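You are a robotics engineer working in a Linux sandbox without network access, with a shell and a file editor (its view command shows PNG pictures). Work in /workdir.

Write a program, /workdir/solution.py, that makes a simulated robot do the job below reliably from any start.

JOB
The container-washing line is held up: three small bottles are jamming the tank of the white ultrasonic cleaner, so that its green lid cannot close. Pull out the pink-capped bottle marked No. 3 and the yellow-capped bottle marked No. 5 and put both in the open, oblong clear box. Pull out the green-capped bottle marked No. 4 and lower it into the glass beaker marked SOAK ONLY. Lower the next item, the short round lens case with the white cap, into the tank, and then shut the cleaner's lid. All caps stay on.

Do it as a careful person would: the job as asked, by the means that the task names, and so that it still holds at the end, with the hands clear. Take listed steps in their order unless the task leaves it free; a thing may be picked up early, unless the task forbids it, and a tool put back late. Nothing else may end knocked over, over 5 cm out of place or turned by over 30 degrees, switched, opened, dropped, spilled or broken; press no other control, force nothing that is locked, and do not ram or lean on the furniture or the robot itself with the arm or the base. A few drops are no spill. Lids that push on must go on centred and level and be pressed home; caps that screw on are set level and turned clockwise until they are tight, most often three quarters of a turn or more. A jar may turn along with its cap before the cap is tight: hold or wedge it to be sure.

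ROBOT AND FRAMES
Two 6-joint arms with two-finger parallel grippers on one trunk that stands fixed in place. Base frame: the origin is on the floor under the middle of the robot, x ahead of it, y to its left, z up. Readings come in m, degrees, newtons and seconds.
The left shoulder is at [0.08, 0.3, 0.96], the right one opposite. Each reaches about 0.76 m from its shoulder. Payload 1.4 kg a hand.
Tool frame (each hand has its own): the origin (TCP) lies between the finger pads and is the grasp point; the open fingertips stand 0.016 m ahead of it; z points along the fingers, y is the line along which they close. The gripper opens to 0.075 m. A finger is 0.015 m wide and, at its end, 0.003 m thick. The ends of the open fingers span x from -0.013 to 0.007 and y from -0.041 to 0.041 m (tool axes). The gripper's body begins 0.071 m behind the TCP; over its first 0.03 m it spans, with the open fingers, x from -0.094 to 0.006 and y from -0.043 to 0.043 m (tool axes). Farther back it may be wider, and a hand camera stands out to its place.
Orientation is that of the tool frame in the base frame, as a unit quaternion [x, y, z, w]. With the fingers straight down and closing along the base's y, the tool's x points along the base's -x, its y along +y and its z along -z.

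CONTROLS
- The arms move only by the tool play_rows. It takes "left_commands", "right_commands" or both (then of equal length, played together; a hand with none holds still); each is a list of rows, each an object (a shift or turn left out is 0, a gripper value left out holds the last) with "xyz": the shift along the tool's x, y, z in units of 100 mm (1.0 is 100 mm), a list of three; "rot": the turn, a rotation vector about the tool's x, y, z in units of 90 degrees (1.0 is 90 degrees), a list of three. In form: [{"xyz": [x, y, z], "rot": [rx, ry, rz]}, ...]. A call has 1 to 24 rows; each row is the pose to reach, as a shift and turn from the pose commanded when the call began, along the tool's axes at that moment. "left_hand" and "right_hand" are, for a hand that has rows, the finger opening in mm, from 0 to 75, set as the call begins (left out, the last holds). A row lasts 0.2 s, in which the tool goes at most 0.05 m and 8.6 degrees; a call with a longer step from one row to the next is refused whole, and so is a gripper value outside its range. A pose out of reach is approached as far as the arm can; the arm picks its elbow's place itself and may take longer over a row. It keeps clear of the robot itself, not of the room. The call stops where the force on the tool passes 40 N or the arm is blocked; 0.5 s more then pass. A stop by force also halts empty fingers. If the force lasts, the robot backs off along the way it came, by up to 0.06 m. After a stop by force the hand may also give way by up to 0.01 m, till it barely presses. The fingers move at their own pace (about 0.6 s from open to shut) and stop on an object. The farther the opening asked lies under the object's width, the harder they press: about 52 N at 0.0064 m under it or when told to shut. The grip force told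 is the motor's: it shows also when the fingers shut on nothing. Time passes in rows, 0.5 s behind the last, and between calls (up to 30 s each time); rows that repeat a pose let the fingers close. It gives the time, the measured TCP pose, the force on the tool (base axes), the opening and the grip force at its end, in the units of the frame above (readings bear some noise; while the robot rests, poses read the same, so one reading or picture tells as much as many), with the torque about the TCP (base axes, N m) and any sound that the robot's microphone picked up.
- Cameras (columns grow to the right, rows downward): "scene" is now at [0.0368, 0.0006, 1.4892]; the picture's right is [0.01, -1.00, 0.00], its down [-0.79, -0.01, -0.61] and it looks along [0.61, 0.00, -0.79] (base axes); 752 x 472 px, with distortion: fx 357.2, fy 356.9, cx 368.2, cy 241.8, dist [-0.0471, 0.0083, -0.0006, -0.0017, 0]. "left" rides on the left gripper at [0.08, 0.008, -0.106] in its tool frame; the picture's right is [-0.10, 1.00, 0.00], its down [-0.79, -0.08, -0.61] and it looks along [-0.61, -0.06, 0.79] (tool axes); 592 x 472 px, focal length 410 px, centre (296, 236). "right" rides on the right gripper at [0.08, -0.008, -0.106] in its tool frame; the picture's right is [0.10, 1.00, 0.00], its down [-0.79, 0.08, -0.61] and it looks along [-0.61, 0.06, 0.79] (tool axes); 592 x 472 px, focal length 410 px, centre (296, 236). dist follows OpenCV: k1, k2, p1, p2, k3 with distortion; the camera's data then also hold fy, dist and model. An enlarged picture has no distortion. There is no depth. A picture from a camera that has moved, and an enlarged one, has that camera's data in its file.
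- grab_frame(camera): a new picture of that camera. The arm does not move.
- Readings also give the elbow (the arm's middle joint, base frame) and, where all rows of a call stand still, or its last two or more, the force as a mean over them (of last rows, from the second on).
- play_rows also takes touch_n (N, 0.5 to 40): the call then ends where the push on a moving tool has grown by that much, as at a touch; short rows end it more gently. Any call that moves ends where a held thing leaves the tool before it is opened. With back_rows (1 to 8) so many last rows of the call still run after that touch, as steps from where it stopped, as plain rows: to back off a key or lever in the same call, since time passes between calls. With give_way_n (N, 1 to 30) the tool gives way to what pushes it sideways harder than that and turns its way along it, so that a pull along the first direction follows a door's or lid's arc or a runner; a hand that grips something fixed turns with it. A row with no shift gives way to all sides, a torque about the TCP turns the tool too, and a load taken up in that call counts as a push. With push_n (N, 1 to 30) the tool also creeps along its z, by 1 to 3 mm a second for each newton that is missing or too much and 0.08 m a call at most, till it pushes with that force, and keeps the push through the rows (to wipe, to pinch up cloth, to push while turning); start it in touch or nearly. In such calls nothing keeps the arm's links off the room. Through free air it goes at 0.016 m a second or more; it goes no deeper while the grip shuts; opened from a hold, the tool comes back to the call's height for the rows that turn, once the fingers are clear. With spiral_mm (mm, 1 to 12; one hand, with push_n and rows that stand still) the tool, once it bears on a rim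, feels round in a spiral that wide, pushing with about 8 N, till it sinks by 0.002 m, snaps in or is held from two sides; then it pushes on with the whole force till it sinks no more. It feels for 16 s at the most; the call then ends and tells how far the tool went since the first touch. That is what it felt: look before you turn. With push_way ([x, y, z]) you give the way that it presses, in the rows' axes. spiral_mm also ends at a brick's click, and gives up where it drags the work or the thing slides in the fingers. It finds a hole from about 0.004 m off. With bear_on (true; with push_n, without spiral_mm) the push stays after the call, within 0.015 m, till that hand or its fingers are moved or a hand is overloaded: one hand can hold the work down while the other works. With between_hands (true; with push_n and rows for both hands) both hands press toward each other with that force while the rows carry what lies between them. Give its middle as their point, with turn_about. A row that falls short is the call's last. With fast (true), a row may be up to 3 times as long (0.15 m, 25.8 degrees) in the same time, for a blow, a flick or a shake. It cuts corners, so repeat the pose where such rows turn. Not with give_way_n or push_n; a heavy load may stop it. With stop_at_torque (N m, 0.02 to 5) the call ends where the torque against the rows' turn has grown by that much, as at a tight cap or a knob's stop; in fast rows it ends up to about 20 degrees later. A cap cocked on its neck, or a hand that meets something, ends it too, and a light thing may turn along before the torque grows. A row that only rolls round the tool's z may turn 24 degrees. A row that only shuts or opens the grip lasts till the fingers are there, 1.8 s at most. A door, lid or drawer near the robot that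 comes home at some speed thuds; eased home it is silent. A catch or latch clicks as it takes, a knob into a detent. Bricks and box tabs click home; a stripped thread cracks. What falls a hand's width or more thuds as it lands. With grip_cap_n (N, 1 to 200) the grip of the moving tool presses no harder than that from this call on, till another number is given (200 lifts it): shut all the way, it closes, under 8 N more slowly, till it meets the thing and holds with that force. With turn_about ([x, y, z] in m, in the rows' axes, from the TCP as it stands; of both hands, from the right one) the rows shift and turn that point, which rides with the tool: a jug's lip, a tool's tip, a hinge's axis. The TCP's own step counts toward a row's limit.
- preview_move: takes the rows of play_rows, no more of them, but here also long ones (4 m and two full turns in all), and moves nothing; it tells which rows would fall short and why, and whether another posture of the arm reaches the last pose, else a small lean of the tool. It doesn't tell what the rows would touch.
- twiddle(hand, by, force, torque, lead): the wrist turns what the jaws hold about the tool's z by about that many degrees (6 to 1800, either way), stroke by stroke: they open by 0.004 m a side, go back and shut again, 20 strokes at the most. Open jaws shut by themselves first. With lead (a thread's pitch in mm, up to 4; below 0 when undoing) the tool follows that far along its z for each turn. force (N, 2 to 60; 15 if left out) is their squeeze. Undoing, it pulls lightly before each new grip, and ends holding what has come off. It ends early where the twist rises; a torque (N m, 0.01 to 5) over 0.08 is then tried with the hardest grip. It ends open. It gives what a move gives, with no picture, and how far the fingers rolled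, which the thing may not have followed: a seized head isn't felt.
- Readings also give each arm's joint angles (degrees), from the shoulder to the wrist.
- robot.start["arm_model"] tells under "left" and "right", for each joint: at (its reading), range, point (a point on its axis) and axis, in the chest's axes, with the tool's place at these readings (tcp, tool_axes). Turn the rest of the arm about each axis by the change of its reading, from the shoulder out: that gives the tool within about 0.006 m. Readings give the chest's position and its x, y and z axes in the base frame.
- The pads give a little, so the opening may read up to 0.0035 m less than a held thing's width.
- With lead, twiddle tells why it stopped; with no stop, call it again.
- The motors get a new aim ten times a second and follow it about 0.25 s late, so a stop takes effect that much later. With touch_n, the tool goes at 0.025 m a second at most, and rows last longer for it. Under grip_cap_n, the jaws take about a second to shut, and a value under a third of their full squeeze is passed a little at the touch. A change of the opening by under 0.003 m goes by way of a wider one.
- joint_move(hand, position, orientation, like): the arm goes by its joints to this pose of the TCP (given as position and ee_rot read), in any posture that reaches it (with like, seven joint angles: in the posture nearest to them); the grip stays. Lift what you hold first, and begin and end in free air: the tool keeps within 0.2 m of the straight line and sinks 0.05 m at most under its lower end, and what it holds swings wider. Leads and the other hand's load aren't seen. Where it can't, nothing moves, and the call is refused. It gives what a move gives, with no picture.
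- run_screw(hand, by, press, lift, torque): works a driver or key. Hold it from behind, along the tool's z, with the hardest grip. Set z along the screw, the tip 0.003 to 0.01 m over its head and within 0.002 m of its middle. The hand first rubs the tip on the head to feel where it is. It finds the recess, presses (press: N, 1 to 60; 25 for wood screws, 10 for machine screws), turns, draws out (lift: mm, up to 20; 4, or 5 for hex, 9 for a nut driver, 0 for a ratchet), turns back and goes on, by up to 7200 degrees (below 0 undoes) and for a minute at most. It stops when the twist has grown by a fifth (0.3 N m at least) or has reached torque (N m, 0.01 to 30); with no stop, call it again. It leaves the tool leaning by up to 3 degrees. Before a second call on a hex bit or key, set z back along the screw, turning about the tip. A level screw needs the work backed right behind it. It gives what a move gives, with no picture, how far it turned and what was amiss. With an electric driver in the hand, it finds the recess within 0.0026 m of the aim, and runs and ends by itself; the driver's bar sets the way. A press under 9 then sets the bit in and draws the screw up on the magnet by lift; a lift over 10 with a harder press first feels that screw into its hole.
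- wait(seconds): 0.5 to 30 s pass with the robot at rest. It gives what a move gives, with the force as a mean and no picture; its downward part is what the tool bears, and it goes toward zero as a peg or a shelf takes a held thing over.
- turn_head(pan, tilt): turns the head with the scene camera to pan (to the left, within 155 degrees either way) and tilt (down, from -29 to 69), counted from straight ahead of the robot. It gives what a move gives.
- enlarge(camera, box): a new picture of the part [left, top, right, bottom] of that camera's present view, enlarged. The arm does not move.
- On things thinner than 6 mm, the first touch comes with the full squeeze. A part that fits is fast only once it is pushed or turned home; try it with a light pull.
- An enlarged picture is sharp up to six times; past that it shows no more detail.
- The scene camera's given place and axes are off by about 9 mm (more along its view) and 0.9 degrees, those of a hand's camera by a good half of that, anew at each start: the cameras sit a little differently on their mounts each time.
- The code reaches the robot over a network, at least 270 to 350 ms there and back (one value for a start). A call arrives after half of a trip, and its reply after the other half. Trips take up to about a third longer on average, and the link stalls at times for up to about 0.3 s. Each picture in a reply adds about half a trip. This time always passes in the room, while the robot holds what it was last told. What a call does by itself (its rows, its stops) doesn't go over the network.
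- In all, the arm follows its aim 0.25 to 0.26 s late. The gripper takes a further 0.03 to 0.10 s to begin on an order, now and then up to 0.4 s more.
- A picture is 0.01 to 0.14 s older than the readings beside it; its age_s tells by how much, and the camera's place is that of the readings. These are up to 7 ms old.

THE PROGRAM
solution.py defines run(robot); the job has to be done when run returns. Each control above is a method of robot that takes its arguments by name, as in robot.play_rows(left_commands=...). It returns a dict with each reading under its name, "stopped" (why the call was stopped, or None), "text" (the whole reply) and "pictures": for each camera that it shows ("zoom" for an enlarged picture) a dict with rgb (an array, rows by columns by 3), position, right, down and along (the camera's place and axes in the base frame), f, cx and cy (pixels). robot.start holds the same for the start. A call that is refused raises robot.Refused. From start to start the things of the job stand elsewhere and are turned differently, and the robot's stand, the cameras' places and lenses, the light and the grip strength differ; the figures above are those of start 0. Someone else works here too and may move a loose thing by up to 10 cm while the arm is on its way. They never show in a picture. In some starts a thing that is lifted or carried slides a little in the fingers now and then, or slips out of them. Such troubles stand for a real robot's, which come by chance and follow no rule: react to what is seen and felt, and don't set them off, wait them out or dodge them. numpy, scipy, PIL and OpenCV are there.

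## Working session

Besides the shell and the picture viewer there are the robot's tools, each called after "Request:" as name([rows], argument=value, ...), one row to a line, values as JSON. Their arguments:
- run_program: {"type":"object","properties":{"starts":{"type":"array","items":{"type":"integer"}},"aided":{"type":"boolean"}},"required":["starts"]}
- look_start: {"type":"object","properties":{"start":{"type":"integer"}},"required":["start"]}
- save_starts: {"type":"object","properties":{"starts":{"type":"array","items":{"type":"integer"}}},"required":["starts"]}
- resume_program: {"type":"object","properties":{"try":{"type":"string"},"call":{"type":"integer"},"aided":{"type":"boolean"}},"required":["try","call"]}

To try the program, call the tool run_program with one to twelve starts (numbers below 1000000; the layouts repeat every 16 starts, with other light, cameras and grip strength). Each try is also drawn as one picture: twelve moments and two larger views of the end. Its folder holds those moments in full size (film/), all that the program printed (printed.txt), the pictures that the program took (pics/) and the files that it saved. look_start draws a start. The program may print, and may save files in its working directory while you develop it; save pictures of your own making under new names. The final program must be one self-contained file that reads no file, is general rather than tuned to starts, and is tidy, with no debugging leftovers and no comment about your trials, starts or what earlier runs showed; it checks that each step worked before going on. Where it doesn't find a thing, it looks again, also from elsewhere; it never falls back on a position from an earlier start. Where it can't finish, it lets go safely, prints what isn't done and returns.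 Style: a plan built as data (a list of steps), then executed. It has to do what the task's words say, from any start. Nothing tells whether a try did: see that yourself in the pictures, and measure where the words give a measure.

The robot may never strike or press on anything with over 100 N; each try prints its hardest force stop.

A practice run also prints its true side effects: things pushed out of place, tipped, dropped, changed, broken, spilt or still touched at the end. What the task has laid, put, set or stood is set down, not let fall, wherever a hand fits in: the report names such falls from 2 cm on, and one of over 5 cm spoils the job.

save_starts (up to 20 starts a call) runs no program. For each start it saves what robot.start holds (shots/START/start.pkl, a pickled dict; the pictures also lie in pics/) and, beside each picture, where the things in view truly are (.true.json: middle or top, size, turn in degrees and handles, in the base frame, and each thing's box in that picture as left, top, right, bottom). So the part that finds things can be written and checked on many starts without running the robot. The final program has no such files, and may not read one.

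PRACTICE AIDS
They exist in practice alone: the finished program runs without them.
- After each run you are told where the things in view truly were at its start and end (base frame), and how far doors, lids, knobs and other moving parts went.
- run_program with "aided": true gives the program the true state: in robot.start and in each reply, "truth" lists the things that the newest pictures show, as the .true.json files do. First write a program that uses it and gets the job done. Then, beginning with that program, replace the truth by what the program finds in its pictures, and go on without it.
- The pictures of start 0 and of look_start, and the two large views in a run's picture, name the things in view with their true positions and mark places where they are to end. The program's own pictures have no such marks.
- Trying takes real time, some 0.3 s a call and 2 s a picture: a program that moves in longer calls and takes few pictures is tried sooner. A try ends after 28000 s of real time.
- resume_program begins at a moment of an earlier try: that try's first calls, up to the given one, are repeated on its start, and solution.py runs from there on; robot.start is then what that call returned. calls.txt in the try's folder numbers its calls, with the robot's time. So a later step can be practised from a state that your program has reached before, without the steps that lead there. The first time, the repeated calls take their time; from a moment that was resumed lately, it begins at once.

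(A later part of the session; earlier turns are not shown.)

Request:
run_program(starts=[118000,129001,140004,151014,162007,173009,184010,195004,206013,217006,228011,239007])

```text
start 118000: the program ran to its end; ended at 327 s after 177 calls; force stops 0; side effects: none; picture: runs/036_start118000/film.png
truly, at the start (base frame, m): travel bottle middle [0.6, 0.088, 0.902], turned -90.0 degrees; travel box middle [0.493, 0.336, 0.83], turned 35.0 degrees; travel bottle middle [0.6, 0.04, 0.902], turned -90.0 degrees; travel bottle middle [0.6, -0.008, 0.902], turned -90.0 degrees; soaking beaker middle [0.588, -0.207, 0.847], turned 70.0 degrees; ultrasonic cleaner middle [0.602, 0.04, 0.859], turned -90.0 degrees; ultrasonic cleaner lid middle [0.667, 0.04, 0.99], turned to 88.0 degrees (shut 0.0, open 105.0); dial middle [0.47, -0.33, 0.848], turned to 0.0 degrees (shut 0.0, open 355.0); kitchen timer middle [0.47, -0.33, 0.817], turned -90.0 degrees; ultrasonic cleaner time key middle [0.532, 0.084, 0.853], slid to -0.0 (shut 0.0, open 0.002); sponge middle [0.47, 0.54, 0.816]; lens case cap middle [0.44, -0.04, 0.833], turned -90.0 degrees; travel bottle cap middle [0.6, 0.088, 0.935], turned -90.0 degrees; kitchen roll middle [0.7, -0.33, 0.915], turned -90.0 degrees; spray bottle trigger middle [0.663, 0.42, 1.025], turned to -0.0 degrees (shut 0.0, open 20.0); ultrasonic cleaner start key middle [0.532, -0.004, 0.853], slid to -0.0 (shut 0.0, open 0.002)
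truly, at the end (base frame, m): travel bottle middle [0.518, 0.349, 0.844], turned -19.0 degrees; travel box middle [0.493, 0.336, 0.83], turned 35.0 degrees; travel bottle middle [0.471, 0.317, 0.844], turned -19.0 degrees; soaking beaker middle [0.588, -0.207, 0.847], turned 70.0 degrees; ultrasonic cleaner middle [0.602, 0.04, 0.859], turned -90.0 degrees; ultrasonic cleaner lid middle [0.6, 0.04, 0.924], turned to -0.0 degrees (shut 0.0, open 105.0); travel bottle cap middle [0.471, 0.317, 0.877], turned -19.0 degrees; dial middle [0.47, -0.33, 0.848], turned to 0.0 degrees (shut 0.0, open 355.0); travel bottle cap middle [0.518, 0.349, 0.877], turned -19.0 degrees; kitchen timer middle [0.47, -0.33, 0.817], turned -90.0 degrees; sponge middle [0.47, 0.54, 0.816]; spray bottle trigger middle [0.663, 0.42, 1.025], turned to -0.0 degrees (shut 0.0, open 20.0); travel bottle cap middle [0.587, -0.203, 0.877], turned -113.0 degrees; spray bottle middle [0.7, 0.42, 0.935], turned 0.0 degrees; kitchen roll middle [0.7, -0.33, 0.915], turned -90.0 degrees; large water bottle middle [0.7, 0.55, 0.956], turned -90.0 degrees
truly, parts that move: ultrasonic cleaner lid turns from 0 (shut) to 105 (open) degrees: 88 at the start, -0 to 88 on the way, -0 at the end; dial turns from 0 (shut) to 355 (open) degrees: 0 at the start, 0 to 0 on the way, 0 at the end; ultrasonic cleaner time key slides from 0 (shut) to 2 (open) mm: -0 at the start, -0 to -0 on the way, -0 at the end; spray bottle trigger turns from 0 (shut) to 20 (open) degrees: -0 at the start, -0 to -0 on the way, -0 at the end; ultrasonic cleaner start key slides from 0 (shut) to 2 (open) mm: -0 at the start, -0 to -0 on the way, -0 at the end; top sideboard drawer slides from 0 (shut) to 308 (open) mm: 0 at the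 start, 0 to 0 on the way, 0 at the end
The job is done.

start 129001: the program ran to its end; ended at 364 s after 187 calls; force stops 0; side effects: none; picture: runs/036_start129001/film.png
truly, at the start (base frame, m): travel bottle middle [0.65, 0.038, 0.902], turned -90.0 degrees; travel box middle [0.573, 0.221, 0.83], turned 134.0 degrees; travel bottle middle [0.65, -0.01, 0.902], turned -90.0 degrees; travel bottle middle [0.65, -0.058, 0.902], turned -90.0 degrees; soaking beaker middle [0.597, -0.255, 0.847], turned -172.0 degrees; lens case middle [0.49, -0.09, 0.818], turned -90.0 degrees; ultrasonic cleaner middle [0.652, -0.01, 0.859], turned -90.0 degrees; ultrasonic cleaner lid middle [0.717, -0.01, 0.99], turned to 88.0 degrees (shut 0.0, open 105.0); dial middle [0.52, -0.38, 0.848], turned to 0.0 degrees (shut 0.0, open 355.0); kitchen timer middle [0.52, -0.38, 0.817], turned -90.0 degrees; lens case cap middle [0.49, -0.09, 0.833], turned -90.0 degrees; sponge middle [0.52, 0.49, 0.816]; ultrasonic cleaner start key middle [0.582, -0.054, 0.853], slid to -0.0 (shut 0.0, open 0.002); ultrasonic cleaner time key middle [0.582, 0.034, 0.853], slid to -0.0 (shut 0.0, open 0.002); travel bottle cap middle [0.65, -0.058, 0.935], turned -90.0 degrees; spray bottle trigger middle [0.713, 0.37, 1.025], turned to -0.0 degrees (shut 0.0, open 20.0)
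truly, at the end (base frame, m): travel bottle middle [0.597, 0.191, 0.844], turned -20.0 degrees; travel box middle [0.573, 0.221, 0.83], turned 134.0 degrees; travel bottle middle [0.559, 0.224, 0.844], turned -34.0 degrees; soaking beaker middle [0.597, -0.255, 0.847], turned -172.0 degrees; ultrasonic cleaner middle [0.652, -0.01, 0.859], turned -90.0 degrees; ultrasonic cleaner lid middle [0.65, -0.01, 0.924], turned to -0.0 degrees (shut 0.0, open 105.0); dial middle [0.52, -0.38, 0.848], turned to 0.0 degrees (shut 0.0, open 355.0); sponge middle [0.52, 0.49, 0.816]; kitchen timer middle [0.52, -0.38, 0.817], turned -90.0 degrees; travel bottle cap middle [0.559, 0.224, 0.877], turned -34.0 degrees; travel bottle cap middle [0.59, -0.256, 0.877], turned -129.0 degrees; travel bottle cap middle [0.597, 0.191, 0.877], turned -20.0 degrees; spray bottle trigger middle [0.713, 0.37, 1.025], turned to -0.0 degrees (shut 0.0, open 20.0)
truly, parts that move: ultrasonic cleaner lid turns from 0 (shut) to 105 (open) degrees: 88 at the start, -0 to 88 on the way, -0 at the end; dial turns from 0 (shut) to 355 (open) degrees: 0 at the start, 0 to 0 on the way, 0 at the end; ultrasonic cleaner start key slides from 0 (shut) to 2 (open) mm: -0 at the start, -0 to -0 on the way, -0 at the end; ultrasonic cleaner time key slides from 0 (shut) to 2 (open) mm: -0 at the start, -0 to -0 on the way, -0 at the end; spray bottle trigger turns from 0 (shut) to 20 (open) degrees: -0 at the start, -0 to -0 on the way, -0 at the end; top sideboard drawer slides from 0 (shut) to 308 (open) mm: 0 at the start, 0 to 0 on the way, 0 at the end
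The job is done.

start 140004: the program ran to its end; ended at 356 s after 184 calls; force stops 0; side effects: none; picture: runs/036_start140004/film.png
truly, at the start (base frame, m): travel bottle middle [0.6, 0.038, 0.902], turned -90.0 degrees; travel box middle [0.502, 0.19, 0.83], turned 160.0 degrees; travel bottle middle [0.6, -0.01, 0.902], turned -90.0 degrees; travel bottle middle [0.6, -0.058, 0.902], turned -90.0 degrees; soaking beaker middle [0.539, -0.266, 0.847], turned -150.0 degrees; ultrasonic cleaner middle [0.602, -0.01, 0.859], turned -90.0 degrees; ultrasonic cleaner lid middle [0.667, -0.01, 0.99], turned to 88.0 degrees (shut 0.0, open 105.0); dial middle [0.47, -0.38, 0.848], turned to 0.0 degrees (shut 0.0, open 355.0); kitchen timer middle [0.47, -0.38, 0.817], turned -90.0 degrees; sponge middle [0.47, 0.49, 0.816]; lens case cap middle [0.44, -0.09, 0.833], turned -90.0 degrees; ultrasonic cleaner start key middle [0.532, -0.054, 0.853], slid to -0.0 (shut 0.0, open 0.002); ultrasonic cleaner time key middle [0.532, 0.034, 0.853], slid to -0.0 (shut 0.0, open 0.002); spray bottle trigger middle [0.663, 0.37, 1.025], turned to -0.0 degrees (shut 0.0, open 20.0); spray bottle middle [0.7, 0.37, 0.935], turned 0.0 degrees; kitchen roll middle [0.7, -0.38, 0.915], turned -90.0 degrees
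truly, at the end (base frame, m): travel bottle middle [0.528, 0.175, 0.844], turned -34.0 degrees; travel box middle [0.502, 0.19, 0.83], turned 160.0 degrees; travel bottle middle [0.486, 0.195, 0.844], turned -41.0 degrees; soaking beaker middle [0.539, -0.266, 0.847], turned -150.0 degrees; ultrasonic cleaner middle [0.602, -0.01, 0.859], turned -90.0 degrees; ultrasonic cleaner lid middle [0.6, -0.01, 0.924], turned to -0.0 degrees (shut 0.0, open 105.0); dial middle [0.47, -0.38, 0.848], turned to 0.0 degrees (shut 0.0, open 355.0); sponge middle [0.47, 0.49, 0.816]; kitchen timer middle [0.47, -0.38, 0.817], turned -90.0 degrees; travel bottle cap middle [0.532, -0.265, 0.877], turned -99.0 degrees; travel bottle cap middle [0.486, 0.195, 0.877], turned -41.0 degrees; travel bottle cap middle [0.528, 0.175, 0.877], turned -34.0 degrees; spray bottle trigger middle [0.663, 0.37, 1.025], turned to -0.0 degrees (shut 0.0, open 20.0); large water bottle middle [0.7, 0.5, 0.956], turned -90.0 degrees
truly, parts that move: ultrasonic cleaner lid turns from 0 (shut) to 105 (open) degrees: 88 at the start, -0 to 88 on the way, -0 at the end; dial turns from 0 (shut) to 355 (open) degrees: 0 at the start, 0 to 0 on the way, 0 at the end; ultrasonic cleaner start key slides from 0 (shut) to 2 (open) mm: -0 at the start, -0 to -0 on the way, -0 at the end; ultrasonic cleaner time key slides from 0 (shut) to 2 (open) mm: -0 at the start, -0 to -0 on the way, -0 at the end; spray bottle trigger turns from 0 (shut) to 20 (open) degrees: -0 at the start, -0 to -0 on the way, -0 at the end; kitchen scale tare button slides from 0 (shut) to 2 (open) mm: -0 at the start, -0 to -0 on the way, -0 at the end; top sideboard drawer slides from 0 (shut) to 308 (open) mm: 0 at the start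, 0 to 0 on the way, 0 at the end
The job is done.

start 151014: the program ran to its end; ended at 351 s after 183 calls; force stops 0; side effects: none; picture: runs/036_start151014/film.png
truly, at the start (base frame, m): travel bottle middle [0.65, 0.038, 0.902], turned -90.0 degrees; travel box middle [0.578, 0.32, 0.83], turned 56.0 degrees; travel bottle middle [0.65, -0.01, 0.902], turned -90.0 degrees; travel bottle middle [0.65, -0.058, 0.902], turned -90.0 degrees; soaking beaker middle [0.57, -0.218, 0.847], turned -41.0 degrees; ultrasonic cleaner middle [0.652, -0.01, 0.859], turned -90.0 degrees; ultrasonic cleaner lid middle [0.717, -0.01, 0.99], turned to 88.0 degrees (shut 0.0, open 105.0); dial middle [0.52, -0.38, 0.848], turned to 0.0 degrees (shut 0.0, open 355.0); kitchen timer middle [0.52, -0.38, 0.817], turned -90.0 degrees; sponge middle [0.52, 0.49, 0.816]; lens case cap middle [0.49, -0.09, 0.833], turned -90.0 degrees; ultrasonic cleaner start key middle [0.582, -0.054, 0.853], slid to -0.0 (shut 0.0, open 0.002); ultrasonic cleaner time key middle [0.582, 0.034, 0.853], slid to -0.0 (shut 0.0, open 0.002); spray bottle trigger middle [0.713, 0.37, 1.025], turned to -0.0 degrees (shut 0.0, open 20.0); travel bottle cap middle [0.65, -0.058, 0.935], turned -90.0 degrees; spray bottle middle [0.75, 0.37, 0.935], turned 0.0 degrees
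truly, at the end (base frame, m): travel bottle middle [0.588, 0.342, 0.844], turned -34.0 degrees; travel box middle [0.578, 0.32, 0.83], turned 56.0 degrees; travel bottle middle [0.549, 0.287, 0.844], turned -28.0 degrees; soaking beaker middle [0.57, -0.218, 0.847], turned -41.0 degrees; ultrasonic cleaner middle [0.654, -0.008, 0.859], turned -91.0 degrees; ultrasonic cleaner lid middle [0.652, -0.008, 0.924], turned to -0.0 degrees (shut 0.0, open 105.0); dial middle [0.52, -0.38, 0.848], turned to 0.0 degrees (shut 0.0, open 355.0); kitchen timer middle [0.52, -0.38, 0.817], turned -90.0 degrees; sponge middle [0.52, 0.49, 0.816]; travel bottle cap middle [0.549, 0.287, 0.877], turned -28.0 degrees; travel bottle cap middle [0.588, 0.342, 0.877], turned -34.0 degrees; travel bottle cap middle [0.565, -0.222, 0.877], turned -123.0 degrees; spray bottle trigger middle [0.713, 0.37, 1.025], turned to -0.0 degrees (shut 0.0, open 20.0)
truly, parts that move: ultrasonic cleaner lid turns from 0 (shut) to 105 (open) degrees: 88 at the start, -0 to 88 on the way, -0 at the end; dial turns from 0 (shut) to 355 (open) degrees: 0 at the start, 0 to 0 on the way, 0 at the end; ultrasonic cleaner start key slides from 0 (shut) to 2 (open) mm: -0 at the start, -0 to -0 on the way, -0 at the end; ultrasonic cleaner time key slides from 0 (shut) to 2 (open) mm: -0 at the start, -0 to -0 on the way, -0 at the end; spray bottle trigger turns from 0 (shut) to 20 (open) degrees: -0 at the start, -0 to -0 on the way, -0 at the end; top sideboard drawer slides from 0 (shut) to 308 (open) mm: 0 at the start, 0 to 0 on the way, 0 at the end
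The job is done.

start 162007: the program ran to its end; ended at 358 s after 183 calls; force stops 0; side effects: none; picture: runs/036_start162007/film.png
truly, at the start (base frame, m): travel bottle middle [0.6, 0.038, 0.902], turned -90.0 degrees; travel box middle [0.573, 0.305, 0.83], turned -89.0 degrees; travel bottle middle [0.6, -0.01, 0.902], turned -90.0 degrees; travel bottle middle [0.6, -0.058, 0.902], turned -90.0 degrees; soaking beaker middle [0.419, -0.245, 0.847], turned -178.0 degrees; lens case middle [0.44, -0.09, 0.818], turned -90.0 degrees; ultrasonic cleaner middle [0.602, -0.01, 0.859], turned -90.0 degrees; ultrasonic cleaner lid middle [0.667, -0.01, 0.99], turned to 88.0 degrees (shut 0.0, open 105.0); dial middle [0.47, -0.38, 0.848], turned to 0.0 degrees (shut 0.0, open 355.0); kitchen timer middle [0.47, -0.38, 0.817], turned -90.0 degrees; sponge middle [0.47, 0.49, 0.816]; lens case cap middle [0.44, -0.09, 0.833], turned -90.0 degrees; ultrasonic cleaner time key middle [0.532, 0.034, 0.853], slid to -0.0 (shut 0.0, open 0.002); spray bottle trigger middle [0.663, 0.37, 1.025], turned to -0.0 degrees (shut 0.0, open 20.0); spray bottle middle [0.7, 0.37, 0.935], turned 0.0 degrees; travel bottle cap middle [0.6, 0.038, 0.935], turned -90.0 degrees
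truly, at the end (base frame, m): travel bottle middle [0.572, 0.273, 0.844], turned -20.0 degrees; travel box middle [0.573, 0.305, 0.83], turned -89.0 degrees; travel bottle middle [0.571, 0.332, 0.844], turned -20.0 degrees; travel bottle middle [0.418, -0.243, 0.844], turned -98.0 degrees; soaking beaker middle [0.419, -0.245, 0.847], turned -178.0 degrees; ultrasonic cleaner middle [0.601, -0.01, 0.859], turned -90.0 degrees; ultrasonic cleaner lid middle [0.599, -0.01, 0.924], turned to -0.0 degrees (shut 0.0, open 105.0); travel bottle cap middle [0.418, -0.243, 0.877], turned -98.0 degrees; dial middle [0.47, -0.38, 0.848], turned to 0.0 degrees (shut 0.0, open 355.0); kitchen timer middle [0.47, -0.38, 0.817], turned -90.0 degrees; sponge middle [0.47, 0.49, 0.816]; travel bottle cap middle [0.571, 0.332, 0.877], turned -20.0 degrees; travel bottle cap middle [0.572, 0.273, 0.877], turned -20.0 degrees; spray bottle trigger middle [0.663, 0.37, 1.025], turned to -0.0 degrees (shut 0.0, open 20.0); kitchen scale tare button middle [0.329, 0.74, 0.769], slid to -0.0 (shut 0.0, open 0.002)
truly, parts that move: ultrasonic cleaner lid turns from 0 (shut) to 105 (open) degrees: 88 at the start, -0 to 88 on the way, -0 at the end; dial turns from 0 (shut) to 355 (open) degrees: 0 at the start, 0 to 0 on the way, 0 at the end; ultrasonic cleaner time key slides from 0 (shut) to 2 (open) mm: -0 at the start, -0 to -0 on the way, -0 at the end; spray bottle trigger turns from 0 (shut) to 20 (open) degrees: -0 at the start, -0 to -0 on the way, -0 at the end; ultrasonic cleaner start key slides from 0 (shut) to 2 (open) mm: -0 at the start, -0 to -0 on the way, -0 at the end; kitchen scale tare button slides from 0 (shut) to 2 (open) mm: -0 at the start, -0 to -0 on the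 way, -0 at the end; top sideboard drawer slides from 0 (shut) to 308 (open) mm: 0 at the start, 0 to 0 on the way, 0 at the end
The job is done.

start 173009: the program ran to its end; ended at 344 s after 181 calls; force stops 0; side effects: none; picture: runs/036_start173009/film.png
truly, at the start (base frame, m): travel bottle middle [0.6, 0.088, 0.902], turned -90.0 degrees; travel box middle [0.536, 0.298, 0.83], turned -66.0 degrees; travel bottle middle [0.6, 0.04, 0.902], turned -90.0 degrees; travel bottle middle [0.6, -0.008, 0.902], turned -90.0 degrees; soaking beaker middle [0.564, -0.152, 0.847], turned 93.0 degrees; ultrasonic cleaner middle [0.602, 0.04, 0.859], turned -90.0 degrees; ultrasonic cleaner lid middle [0.667, 0.04, 0.99], turned to 88.0 degrees (shut 0.0, open 105.0); dial middle [0.47, -0.33, 0.848], turned to 0.0 degrees (shut 0.0, open 355.0); kitchen timer middle [0.47, -0.33, 0.817], turned -90.0 degrees; ultrasonic cleaner time key middle [0.532, 0.084, 0.853], slid to -0.0 (shut 0.0, open 0.002); sponge middle [0.47, 0.54, 0.816]; lens case cap middle [0.44, -0.04, 0.833], turned -90.0 degrees; travel bottle cap middle [0.6, 0.088, 0.935], turned -90.0 degrees; kitchen roll middle [0.7, -0.33, 0.915], turned -90.0 degrees; spray bottle trigger middle [0.663, 0.42, 1.025], turned to -0.0 degrees (shut 0.0, open 20.0); spray bottle middle [0.7, 0.42, 0.935], turned 0.0 degrees
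truly, at the end (base frame, m): travel bottle middle [0.545, 0.265, 0.844], turned -19.0 degrees; travel box middle [0.536, 0.298, 0.83], turned -67.0 degrees; travel bottle middle [0.523, 0.317, 0.844], turned -19.0 degrees; soaking beaker middle [0.564, -0.152, 0.847], turned 93.0 degrees; ultrasonic cleaner middle [0.602, 0.04, 0.859], turned -90.0 degrees; ultrasonic cleaner lid middle [0.6, 0.04, 0.924], turned to -0.0 degrees (shut 0.0, open 105.0); dial middle [0.47, -0.33, 0.848], turned to 0.0 degrees (shut 0.0, open 355.0); kitchen timer middle [0.47, -0.33, 0.817], turned -90.0 degrees; sponge middle [0.47, 0.54, 0.816]; travel bottle cap middle [0.523, 0.317, 0.877], turned -19.0 degrees; travel bottle cap middle [0.545, 0.265, 0.877], turned -19.0 degrees; spray bottle trigger middle [0.663, 0.42, 1.025], turned to -0.0 degrees (shut 0.0, open 20.0); travel bottle cap middle [0.563, -0.152, 0.877], turned -101.0 degrees; spray bottle middle [0.7, 0.42, 0.935], turned 0.0 degrees; kitchen scale tare button middle [0.329, 0.79, 0.769], slid to -0.0 (shut 0.0, open 0.002); kitchen roll middle [0.7, -0.33, 0.915], turned -90.0 degrees
truly, parts that move: ultrasonic cleaner lid turns from 0 (shut) to 105 (open) degrees: 88 at the start, -0 to 88 on the way, -0 at the end; dial turns from 0 (shut) to 355 (open) degrees: 0 at the start, 0 to 0 on the way, 0 at the end; ultrasonic cleaner time key slides from 0 (shut) to 2 (open) mm: -0 at the start, -0 to -0 on the way, -0 at the end; spray bottle trigger turns from 0 (shut) to 20 (open) degrees: -0 at the start, -0 to -0 on the way, -0 at the end; ultrasonic cleaner start key slides from 0 (shut) to 2 (open) mm: -0 at the start, -0 to -0 on the way, -0 at the end; kitchen scale tare button slides from 0 (shut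) to 2 (open) mm: -0 at the start, -0 to -0 on the way, -0 at the end; top sideboard drawer slides from 0 (shut) to 308 (open) mm: 0 at the start, 0 to 0 on the way, 0 at the end
The job is done.

start 184010: the program ran to its end; ended at 345 s after 183 calls; force stops 0; side effects: none; picture: runs/036_start184010/film.png
truly, at the start (base frame, m): travel bottle middle [0.65, 0.038, 0.902], turned -90.0 degrees; travel box middle [0.646, 0.198, 0.83], turned 4.0 degrees; travel bottle middle [0.65, -0.01, 0.902], turned -90.0 degrees; travel bottle middle [0.65, -0.058, 0.902], turned -90.0 degrees; soaking beaker middle [0.474, -0.256, 0.847], turned 56.0 degrees; lens case middle [0.49, -0.09, 0.818], turned -90.0 degrees; ultrasonic cleaner middle [0.652, -0.01, 0.859], turned -90.0 degrees; ultrasonic cleaner lid middle [0.717, -0.01, 0.99], turned to 88.0 degrees (shut 0.0, open 105.0); dial middle [0.52, -0.38, 0.848], turned to 0.0 degrees (shut 0.0, open 355.0); kitchen timer middle [0.52, -0.38, 0.817], turned -90.0 degrees; sponge middle [0.52, 0.49, 0.816]; lens case cap middle [0.49, -0.09, 0.833], turned -90.0 degrees; ultrasonic cleaner start key middle [0.582, -0.054, 0.853], slid to -0.0 (shut 0.0, open 0.002); ultrasonic cleaner time key middle [0.582, 0.034, 0.853], slid to -0.0 (shut 0.0, open 0.002); spray bottle trigger middle [0.713, 0.37, 1.025], turned to -0.0 degrees (shut 0.0, open 20.0); travel bottle cap middle [0.65, -0.058, 0.935], turned -90.0 degrees
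truly, at the end (base frame, m): travel bottle middle [0.672, 0.198, 0.844], turned -35.0 degrees; travel box middle [0.646, 0.198, 0.83], turned 4.0 degrees; travel bottle middle [0.616, 0.193, 0.844], turned -34.0 degrees; soaking beaker middle [0.474, -0.256, 0.847], turned 56.0 degrees; ultrasonic cleaner middle [0.652, -0.01, 0.859], turned -90.0 degrees; ultrasonic cleaner lid middle [0.65, -0.01, 0.924], turned to -0.0 degrees (shut 0.0, open 105.0); travel bottle cap middle [0.47, -0.254, 0.877], turned -122.0 degrees; dial middle [0.52, -0.38, 0.848], turned to 0.0 degrees (shut 0.0, open 355.0); kitchen timer middle [0.52, -0.38, 0.817], turned -90.0 degrees; sponge middle [0.52, 0.49, 0.816]; travel bottle cap middle [0.616, 0.193, 0.877], turned -34.0 degrees; spray bottle trigger middle [0.713, 0.37, 1.025], turned to -0.0 degrees (shut 0.0, open 20.0)
truly, parts that move: ultrasonic cleaner lid turns from 0 (shut) to 105 (open) degrees: 88 at the start, -0 to 88 on the way, -0 at the end; dial turns from 0 (shut) to 355 (open) degrees: 0 at the start, 0 to 0 on the way, 0 at the end; ultrasonic cleaner start key slides from 0 (shut) to 2 (open) mm: -0 at the start, -0 to -0 on the way, -0 at the end; ultrasonic cleaner time key slides from 0 (shut) to 2 (open) mm: -0 at the start, -0 to -0 on the way, -0 at the end; spray bottle trigger turns from 0 (shut) to 20 (open) degrees: -0 at the start, -0 to -0 on the way, -0 at the end; top sideboard drawer slides from 0 (shut) to 308 (open) mm: 0 at the start, 0 to 0 on the way, 0 at the end
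The job is done.

start 195004: the program ran to its end; ended at 341 s after 177 calls; force stops 0; side effects: none; picture: runs/036_start195004/film.png
truly, at the start (base frame, m): travel bottle middle [0.65, 0.038, 0.902], turned -90.0 degrees; travel box middle [0.604, 0.274, 0.83], turned 73.0 degrees; travel bottle middle [0.65, -0.01, 0.902], turned -90.0 degrees; travel bottle middle [0.65, -0.058, 0.902], turned -90.0 degrees; soaking beaker middle [0.516, -0.265, 0.847], turned -61.0 degrees; ultrasonic cleaner middle [0.652, -0.01, 0.859], turned -90.0 degrees; ultrasonic cleaner lid middle [0.717, -0.01, 0.99], turned to 88.0 degrees (shut 0.0, open 105.0); dial middle [0.52, -0.38, 0.848], turned to 0.0 degrees (shut 0.0, open 355.0); kitchen timer middle [0.52, -0.38, 0.817], turned -90.0 degrees; lens case cap middle [0.49, -0.09, 0.833], turned -90.0 degrees; sponge middle [0.52, 0.49, 0.816]; ultrasonic cleaner start key middle [0.582, -0.054, 0.853], slid to -0.0 (shut 0.0, open 0.002); ultrasonic cleaner time key middle [0.582, 0.034, 0.853], slid to -0.0 (shut 0.0, open 0.002); travel bottle cap middle [0.65, -0.058, 0.935], turned -90.0 degrees; spray bottle trigger middle [0.713, 0.37, 1.025], turned to -0.0 degrees (shut 0.0, open 20.0); spray bottle middle [0.75, 0.37, 0.935], turned 0.0 degrees
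truly, at the end (base frame, m): travel bottle middle [0.614, 0.298, 0.844], turned -26.0 degrees; travel box middle [0.604, 0.274, 0.83], turned 73.0 degrees; travel bottle middle [0.594, 0.234, 0.844], turned -35.0 degrees; soaking beaker middle [0.516, -0.265, 0.847], turned -61.0 degrees; ultrasonic cleaner middle [0.652, -0.01, 0.859], turned -90.0 degrees; ultrasonic cleaner lid middle [0.65, -0.01, 0.924], turned to -0.0 degrees (shut 0.0, open 105.0); dial middle [0.52, -0.38, 0.848], turned to 0.0 degrees (shut 0.0, open 355.0); kitchen timer middle [0.52, -0.38, 0.817], turned -90.0 degrees; travel bottle cap middle [0.512, -0.267, 0.877], turned -130.0 degrees; sponge middle [0.52, 0.49, 0.816]; travel bottle cap middle [0.614, 0.298, 0.877], turned -26.0 degrees; travel bottle cap middle [0.594, 0.234, 0.877], turned -35.0 degrees; spray bottle trigger middle [0.713, 0.37, 1.025], turned to -0.0 degrees (shut 0.0, open 20.0)
truly, parts that move: ultrasonic cleaner lid turns from 0 (shut) to 105 (open) degrees: 88 at the start, -0 to 88 on the way, -0 at the end; dial turns from 0 (shut) to 355 (open) degrees: 0 at the start, 0 to 0 on the way, 0 at the end; ultrasonic cleaner start key slides from 0 (shut) to 2 (open) mm: -0 at the start, -0 to -0 on the way, -0 at the end; ultrasonic cleaner time key slides from 0 (shut) to 2 (open) mm: -0 at the start, -0 to -0 on the way, -0 at the end; spray bottle trigger turns from 0 (shut) to 20 (open) degrees: -0 at the start, -0 to -0 on the way, -0 at the end; top sideboard drawer slides from 0 (shut) to 308 (open) mm: 0 at the start, 0 to 0 on the way, 0 at the end
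The job is done.

start 206013: the program ran to its end; ended at 429 s after 231 calls; force stops 0; side effects: none; picture: runs/036_start206013/film.png
truly, at the start (base frame, m): travel bottle middle [0.65, -0.012, 0.902], turned -90.0 degrees; travel box middle [0.634, 0.164, 0.83], turned -97.0 degrees; travel bottle middle [0.65, -0.06, 0.902], turned -90.0 degrees; travel bottle middle [0.65, -0.108, 0.902], turned -90.0 degrees; soaking beaker middle [0.464, -0.223, 0.847], turned 39.0 degrees; lens case middle [0.49, -0.14, 0.818], turned -90.0 degrees; ultrasonic cleaner middle [0.652, -0.06, 0.859], turned -90.0 degrees; ultrasonic cleaner lid middle [0.717, -0.06, 0.99], turned to 88.0 degrees (shut 0.0, open 105.0); dial middle [0.52, -0.43, 0.848], turned to 0.0 degrees (shut 0.0, open 355.0); lens case cap middle [0.49, -0.14, 0.833], turned -90.0 degrees; kitchen timer middle [0.52, -0.43, 0.817], turned -90.0 degrees; sponge middle [0.52, 0.44, 0.816]; ultrasonic cleaner start key middle [0.582, -0.104, 0.853], slid to -0.0 (shut 0.0, open 0.002); travel bottle cap middle [0.65, -0.108, 0.935], turned -90.0 degrees; ultrasonic cleaner time key middle [0.582, -0.016, 0.853], slid to -0.0 (shut 0.0, open 0.002); spray bottle trigger middle [0.713, 0.32, 1.025], turned to -0.0 degrees (shut 0.0, open 20.0)
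truly, at the end (base frame, m): travel bottle middle [0.629, 0.133, 0.844], turned -43.0 degrees; travel box middle [0.634, 0.164, 0.83], turned -97.0 degrees; travel bottle middle [0.634, 0.192, 0.844], turned -51.0 degrees; soaking beaker middle [0.464, -0.223, 0.847], turned 39.0 degrees; ultrasonic cleaner middle [0.651, -0.06, 0.859], turned -89.0 degrees; ultrasonic cleaner lid middle [0.649, -0.06, 0.924], turned to -0.0 degrees (shut 0.0, open 105.0); dial middle [0.52, -0.43, 0.848], turned to 0.0 degrees (shut 0.0, open 355.0); travel bottle cap middle [0.464, -0.224, 0.877], turned -114.0 degrees; sponge middle [0.52, 0.44, 0.816]; kitchen timer middle [0.52, -0.43, 0.817], turned -90.0 degrees; travel bottle cap middle [0.634, 0.192, 0.877], turned -51.0 degrees
truly, parts that move: ultrasonic cleaner lid turns from 0 (shut) to 105 (open) degrees: 88 at the start, -0 to 88 on the way, -0 at the end; dial turns from 0 (shut) to 355 (open) degrees: 0 at the start, 0 to 0 on the way, 0 at the end; ultrasonic cleaner start key slides from 0 (shut) to 2 (open) mm: -0 at the start, -0 to -0 on the way, -0 at the end; ultrasonic cleaner time key slides from 0 (shut) to 2 (open) mm: -0 at the start, -0 to -0 on the way, -0 at the end; spray bottle trigger turns from 0 (shut) to 20 (open) degrees: -0 at the start, -0 to -0 on the way, -0 at the end; top sideboard drawer slides from 0 (shut) to 308 (open) mm: 0 at the start, 0 to 0 on the way, 0 at the end
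Trouble (put the yellow-capped bottle No. 5 in the clear box): the yellow-capped bottle is not where it was seen
Trouble (lower the lens case into the tank): the right hand stays 10 mm from its goal
The job is done.

start 217006: the program ran to its end; ended at 355 s after 183 calls; force stops 0; side effects: none; picture: runs/036_start217006/film.png
truly, at the start (base frame, m): travel bottle middle [0.65, 0.038, 0.902], turned -90.0 degrees; travel box middle [0.525, 0.196, 0.83], turned -150.0 degrees; travel bottle middle [0.65, -0.01, 0.902], turned -90.0 degrees; travel bottle middle [0.65, -0.058, 0.902], turned -90.0 degrees; soaking beaker middle [0.62, -0.34, 0.847], turned 104.0 degrees; ultrasonic cleaner middle [0.652, -0.01, 0.859], turned -90.0 degrees; ultrasonic cleaner lid middle [0.717, -0.01, 0.99], turned to 88.0 degrees (shut 0.0, open 105.0); dial middle [0.52, -0.38, 0.848], turned to 0.0 degrees (shut 0.0, open 355.0); kitchen timer middle [0.52, -0.38, 0.817], turned -90.0 degrees; lens case cap middle [0.49, -0.09, 0.833], turned -90.0 degrees; sponge middle [0.52, 0.49, 0.816]; ultrasonic cleaner start key middle [0.582, -0.054, 0.853], slid to -0.0 (shut 0.0, open 0.002); ultrasonic cleaner time key middle [0.582, 0.034, 0.853], slid to -0.0 (shut 0.0, open 0.002); spray bottle trigger middle [0.713, 0.37, 1.025], turned to -0.0 degrees (shut 0.0, open 20.0); travel bottle cap middle [0.65, -0.058, 0.935], turned -90.0 degrees; kitchen roll middle [0.75, -0.38, 0.915], turned -90.0 degrees
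truly, at the end (base frame, m): travel bottle middle [0.55, 0.211, 0.844], turned -50.0 degrees; travel box middle [0.525, 0.196, 0.83], turned -150.0 degrees; travel bottle middle [0.499, 0.185, 0.844], turned -35.0 degrees; soaking beaker middle [0.62, -0.339, 0.847], turned 103.0 degrees; ultrasonic cleaner middle [0.652, -0.01, 0.859], turned -90.0 degrees; ultrasonic cleaner lid middle [0.65, -0.01, 0.924], turned to -0.0 degrees (shut 0.0, open 105.0); dial middle [0.52, -0.38, 0.848], turned to 0.0 degrees (shut 0.0, open 355.0); kitchen timer middle [0.52, -0.38, 0.817], turned -90.0 degrees; sponge middle [0.52, 0.49, 0.816]; travel bottle cap middle [0.499, 0.185, 0.877], turned -35.0 degrees; travel bottle cap middle [0.614, -0.334, 0.877], turned -129.0 degrees; travel bottle cap middle [0.55, 0.211, 0.877], turned -50.0 degrees; spray bottle trigger middle [0.713, 0.37, 1.025], turned to -0.0 degrees (shut 0.0, open 20.0)
truly, parts that move: ultrasonic cleaner lid turns from 0 (shut) to 105 (open) degrees: 88 at the start, -0 to 88 on the way, -0 at the end; dial turns from 0 (shut) to 355 (open) degrees: 0 at the start, 0 to 0 on the way, 0 at the end; ultrasonic cleaner start key slides from 0 (shut) to 2 (open) mm: -0 at the start, -0 to -0 on the way, -0 at the end; ultrasonic cleaner time key slides from 0 (shut) to 2 (open) mm: -0 at the start, -0 to -0 on the way, -0 at the end; spray bottle trigger turns from 0 (shut) to 20 (open) degrees: -0 at the start, -0 to -0 on the way, -0 at the end; top sideboard drawer slides from 0 (shut) to 308 (open) mm: 0 at the start, 0 to 0 on the way, 0 at the end
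The job is done.

start 228011: the program ran to its end; ended at 454 s after 238 calls; force stops 0; side effects: none; picture: runs/036_start228011/film.png
truly, at the start (base frame, m): travel bottle middle [0.65, 0.038, 0.902], turned -90.0 degrees; travel box middle [0.689, 0.256, 0.83], turned 169.0 degrees; travel bottle middle [0.65, -0.01, 0.902], turned -90.0 degrees; travel bottle middle [0.65, -0.058, 0.902], turned -90.0 degrees; soaking beaker middle [0.482, -0.194, 0.847], turned -145.0 degrees; ultrasonic cleaner middle [0.652, -0.01, 0.859], turned -90.0 degrees; ultrasonic cleaner lid middle [0.717, -0.01, 0.99], turned to 88.0 degrees (shut 0.0, open 105.0); dial middle [0.52, -0.38, 0.848], turned to 0.0 degrees (shut 0.0, open 355.0); kitchen timer middle [0.52, -0.38, 0.817], turned -90.0 degrees; lens case cap middle [0.49, -0.09, 0.833], turned -90.0 degrees; sponge middle [0.52, 0.49, 0.816]; ultrasonic cleaner start key middle [0.582, -0.054, 0.853], slid to -0.0 (shut 0.0, open 0.002); ultrasonic cleaner time key middle [0.582, 0.034, 0.853], slid to -0.0 (shut 0.0, open 0.002); spray bottle trigger middle [0.713, 0.37, 1.025], turned to -0.0 degrees (shut 0.0, open 20.0); travel bottle cap middle [0.65, -0.058, 0.935], turned -90.0 degrees; kitchen roll middle [0.75, -0.38, 0.915], turned -90.0 degrees
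truly, at the end (base frame, m): travel bottle middle [0.717, 0.247, 0.844], turned -33.0 degrees; travel box middle [0.689, 0.256, 0.83], turned 169.0 degrees; travel bottle middle [0.673, 0.258, 0.844], turned -66.0 degrees; travel bottle middle [0.479, -0.198, 0.844], turned -114.0 degrees; soaking beaker middle [0.483, -0.194, 0.847], turned -145.0 degrees; ultrasonic cleaner middle [0.651, -0.009, 0.859], turned -90.0 degrees; ultrasonic cleaner lid middle [0.649, -0.009, 0.924], turned to -0.0 degrees (shut 0.0, open 105.0); dial middle [0.52, -0.38, 0.848], turned to 0.0 degrees (shut 0.0, open 355.0); kitchen timer middle [0.52, -0.38, 0.817], turned -90.0 degrees; sponge middle [0.52, 0.49, 0.816]; travel bottle cap middle [0.479, -0.198, 0.877], turned -114.0 degrees
truly, parts that move: ultrasonic cleaner lid turns from 0 (shut) to 105 (open) degrees: 88 at the start, -0 to 88 on the way, -0 at the end; dial turns from 0 (shut) to 355 (open) degrees: 0 at the start, 0 to 0 on the way, 0 at the end; ultrasonic cleaner start key slides from 0 (shut) to 2 (open) mm: -0 at the start, -0 to -0 on the way, -0 at the end; ultrasonic cleaner time key slides from 0 (shut) to 2 (open) mm: -0 at the start, -0 to -0 on the way, -0 at the end; spray bottle trigger turns from 0 (shut) to 20 (open) degrees: -0 at the start, -0 to -0 on the way, -0 at the end; top sideboard drawer slides from 0 (shut) to 308 (open) mm: 0 at the start, 0 to 0 on the way, 0 at the end
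Trouble (put the yellow-capped bottle No. 5 in the clear box): the yellow-capped bottle is not where it was seen
Trouble (lower the lens case into the tank): the lens case is not where it was seen
The job is done.

start 239007: the program ran to its end; ended at 359 s after 184 calls; force stops 0; side effects: none; picture: runs/036_start239007/film.png
truly, at the start (base frame, m): travel bottle middle [0.65, 0.088, 0.902], turned -90.0 degrees; travel box middle [0.487, 0.395, 0.83], turned -173.0 degrees; travel bottle middle [0.65, 0.04, 0.902], turned -90.0 degrees; travel bottle middle [0.65, -0.008, 0.902], turned -90.0 degrees; soaking beaker middle [0.496, -0.182, 0.847], turned -104.0 degrees; lens case middle [0.49, -0.04, 0.818], turned -90.0 degrees; ultrasonic cleaner middle [0.652, 0.04, 0.859], turned -90.0 degrees; ultrasonic cleaner lid middle [0.717, 0.04, 0.99], turned to 88.0 degrees (shut 0.0, open 105.0); dial middle [0.52, -0.33, 0.848], turned to 0.0 degrees (shut 0.0, open 355.0); kitchen timer middle [0.52, -0.33, 0.817], turned -90.0 degrees; sponge middle [0.52, 0.54, 0.816]; lens case cap middle [0.49, -0.04, 0.833], turned -90.0 degrees; ultrasonic cleaner time key middle [0.582, 0.084, 0.853], slid to -0.0 (shut 0.0, open 0.002); travel bottle cap middle [0.65, 0.088, 0.935], turned -90.0 degrees; ultrasonic cleaner start key middle [0.582, -0.004, 0.853], slid to -0.0 (shut 0.0, open 0.002); kitchen roll middle [0.75, -0.33, 0.915], turned -90.0 degrees
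truly, at the end (base frame, m): travel bottle middle [0.524, 0.394, 0.844], turned -20.0 degrees; travel box middle [0.487, 0.395, 0.83], turned -173.0 degrees; travel bottle middle [0.472, 0.384, 0.844], turned -11.0 degrees; travel bottle middle [0.494, -0.184, 0.844], turned -114.0 degrees; soaking beaker middle [0.496, -0.182, 0.847], turned -104.0 degrees; ultrasonic cleaner middle [0.652, 0.04, 0.859], turned -90.0 degrees; ultrasonic cleaner lid middle [0.65, 0.04, 0.924], turned to -0.0 degrees (shut 0.0, open 105.0); travel bottle cap middle [0.472, 0.384, 0.877], turned -11.0 degrees; travel bottle cap middle [0.524, 0.394, 0.877], turned -20.0 degrees; dial middle [0.52, -0.33, 0.848], turned to 0.0 degrees (shut 0.0, open 355.0); kitchen timer middle [0.52, -0.33, 0.817], turned -90.0 degrees; sponge middle [0.52, 0.54, 0.816]; travel bottle cap middle [0.494, -0.184, 0.877], turned -114.0 degrees; spray bottle trigger middle [0.713, 0.42, 1.025], turned to -0.0 degrees (shut 0.0, open 20.0)
truly, parts that move: ultrasonic cleaner lid turns from 0 (shut) to 105 (open) degrees: 88 at the start, -0 to 88 on the way, -0 at the end; dial turns from 0 (shut) to 355 (open) degrees: 0 at the start, 0 to 0 on the way, 0 at the end; ultrasonic cleaner time key slides from 0 (shut) to 2 (open) mm: -0 at the start, -0 to -0 on the way, -0 at the end; ultrasonic cleaner start key slides from 0 (shut) to 2 (open) mm: -0 at the start, -0 to -0 on the way, -0 at the end; spray bottle trigger turns from 0 (shut) to 20 (open) degrees: -0 at the start, -0 to -0 on the way, -0 at the end; top sideboard drawer slides from 0 (shut) to 308 (open) mm: 0 at the start, 0 to 0 on the way, 0 at the end
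The job is done.
```

```bash
cd /workdir && md5sum solution.py && wc -l solution.py && ls runs | tail -15 && cat runs/036_start206013/printed.txt && echo ---- && cat runs/036_start228011/printed.txt && ls runs/036_start206013 runs/036_start206013/film && ls runs/036_start206013/pics | wc -l
```

```text
d1040e519f8f894ad91425c63f9b0235  solution.py
1536 solution.py
035_start74003
035_start85010
035_start96005
036_start118000
036_start129001
036_start140004
036_start151014
036_start162007
036_start173009
036_start184010
036_start195004
036_start206013
036_start217006
036_start228011
036_start239007
Trouble (put the yellow-capped bottle No. 5 in the clear box): the yellow-capped bottle is not where it was seen
Trouble (lower the lens case into the tank): the right hand stays 10 mm from its goal
The job is done.
----
Trouble (put the yellow-capped bottle No. 5 in the clear box): the yellow-capped bottle is not where it was seen
Trouble (lower the lens case into the tank): the lens case is not where it was seen
The job is done.
runs/036_start206013:
calls.txt
film
film.png
pics
printed.txt
solution.py

runs/036_start206013/film:
00_0s.png
01_20s.png
02_45s.png
03_68s.png
04_94s.png
05_126s.png
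06_146s.png
07_187s.png
08_230s.png
09_282s.png
10_347s.png
11_429s.png
242
```

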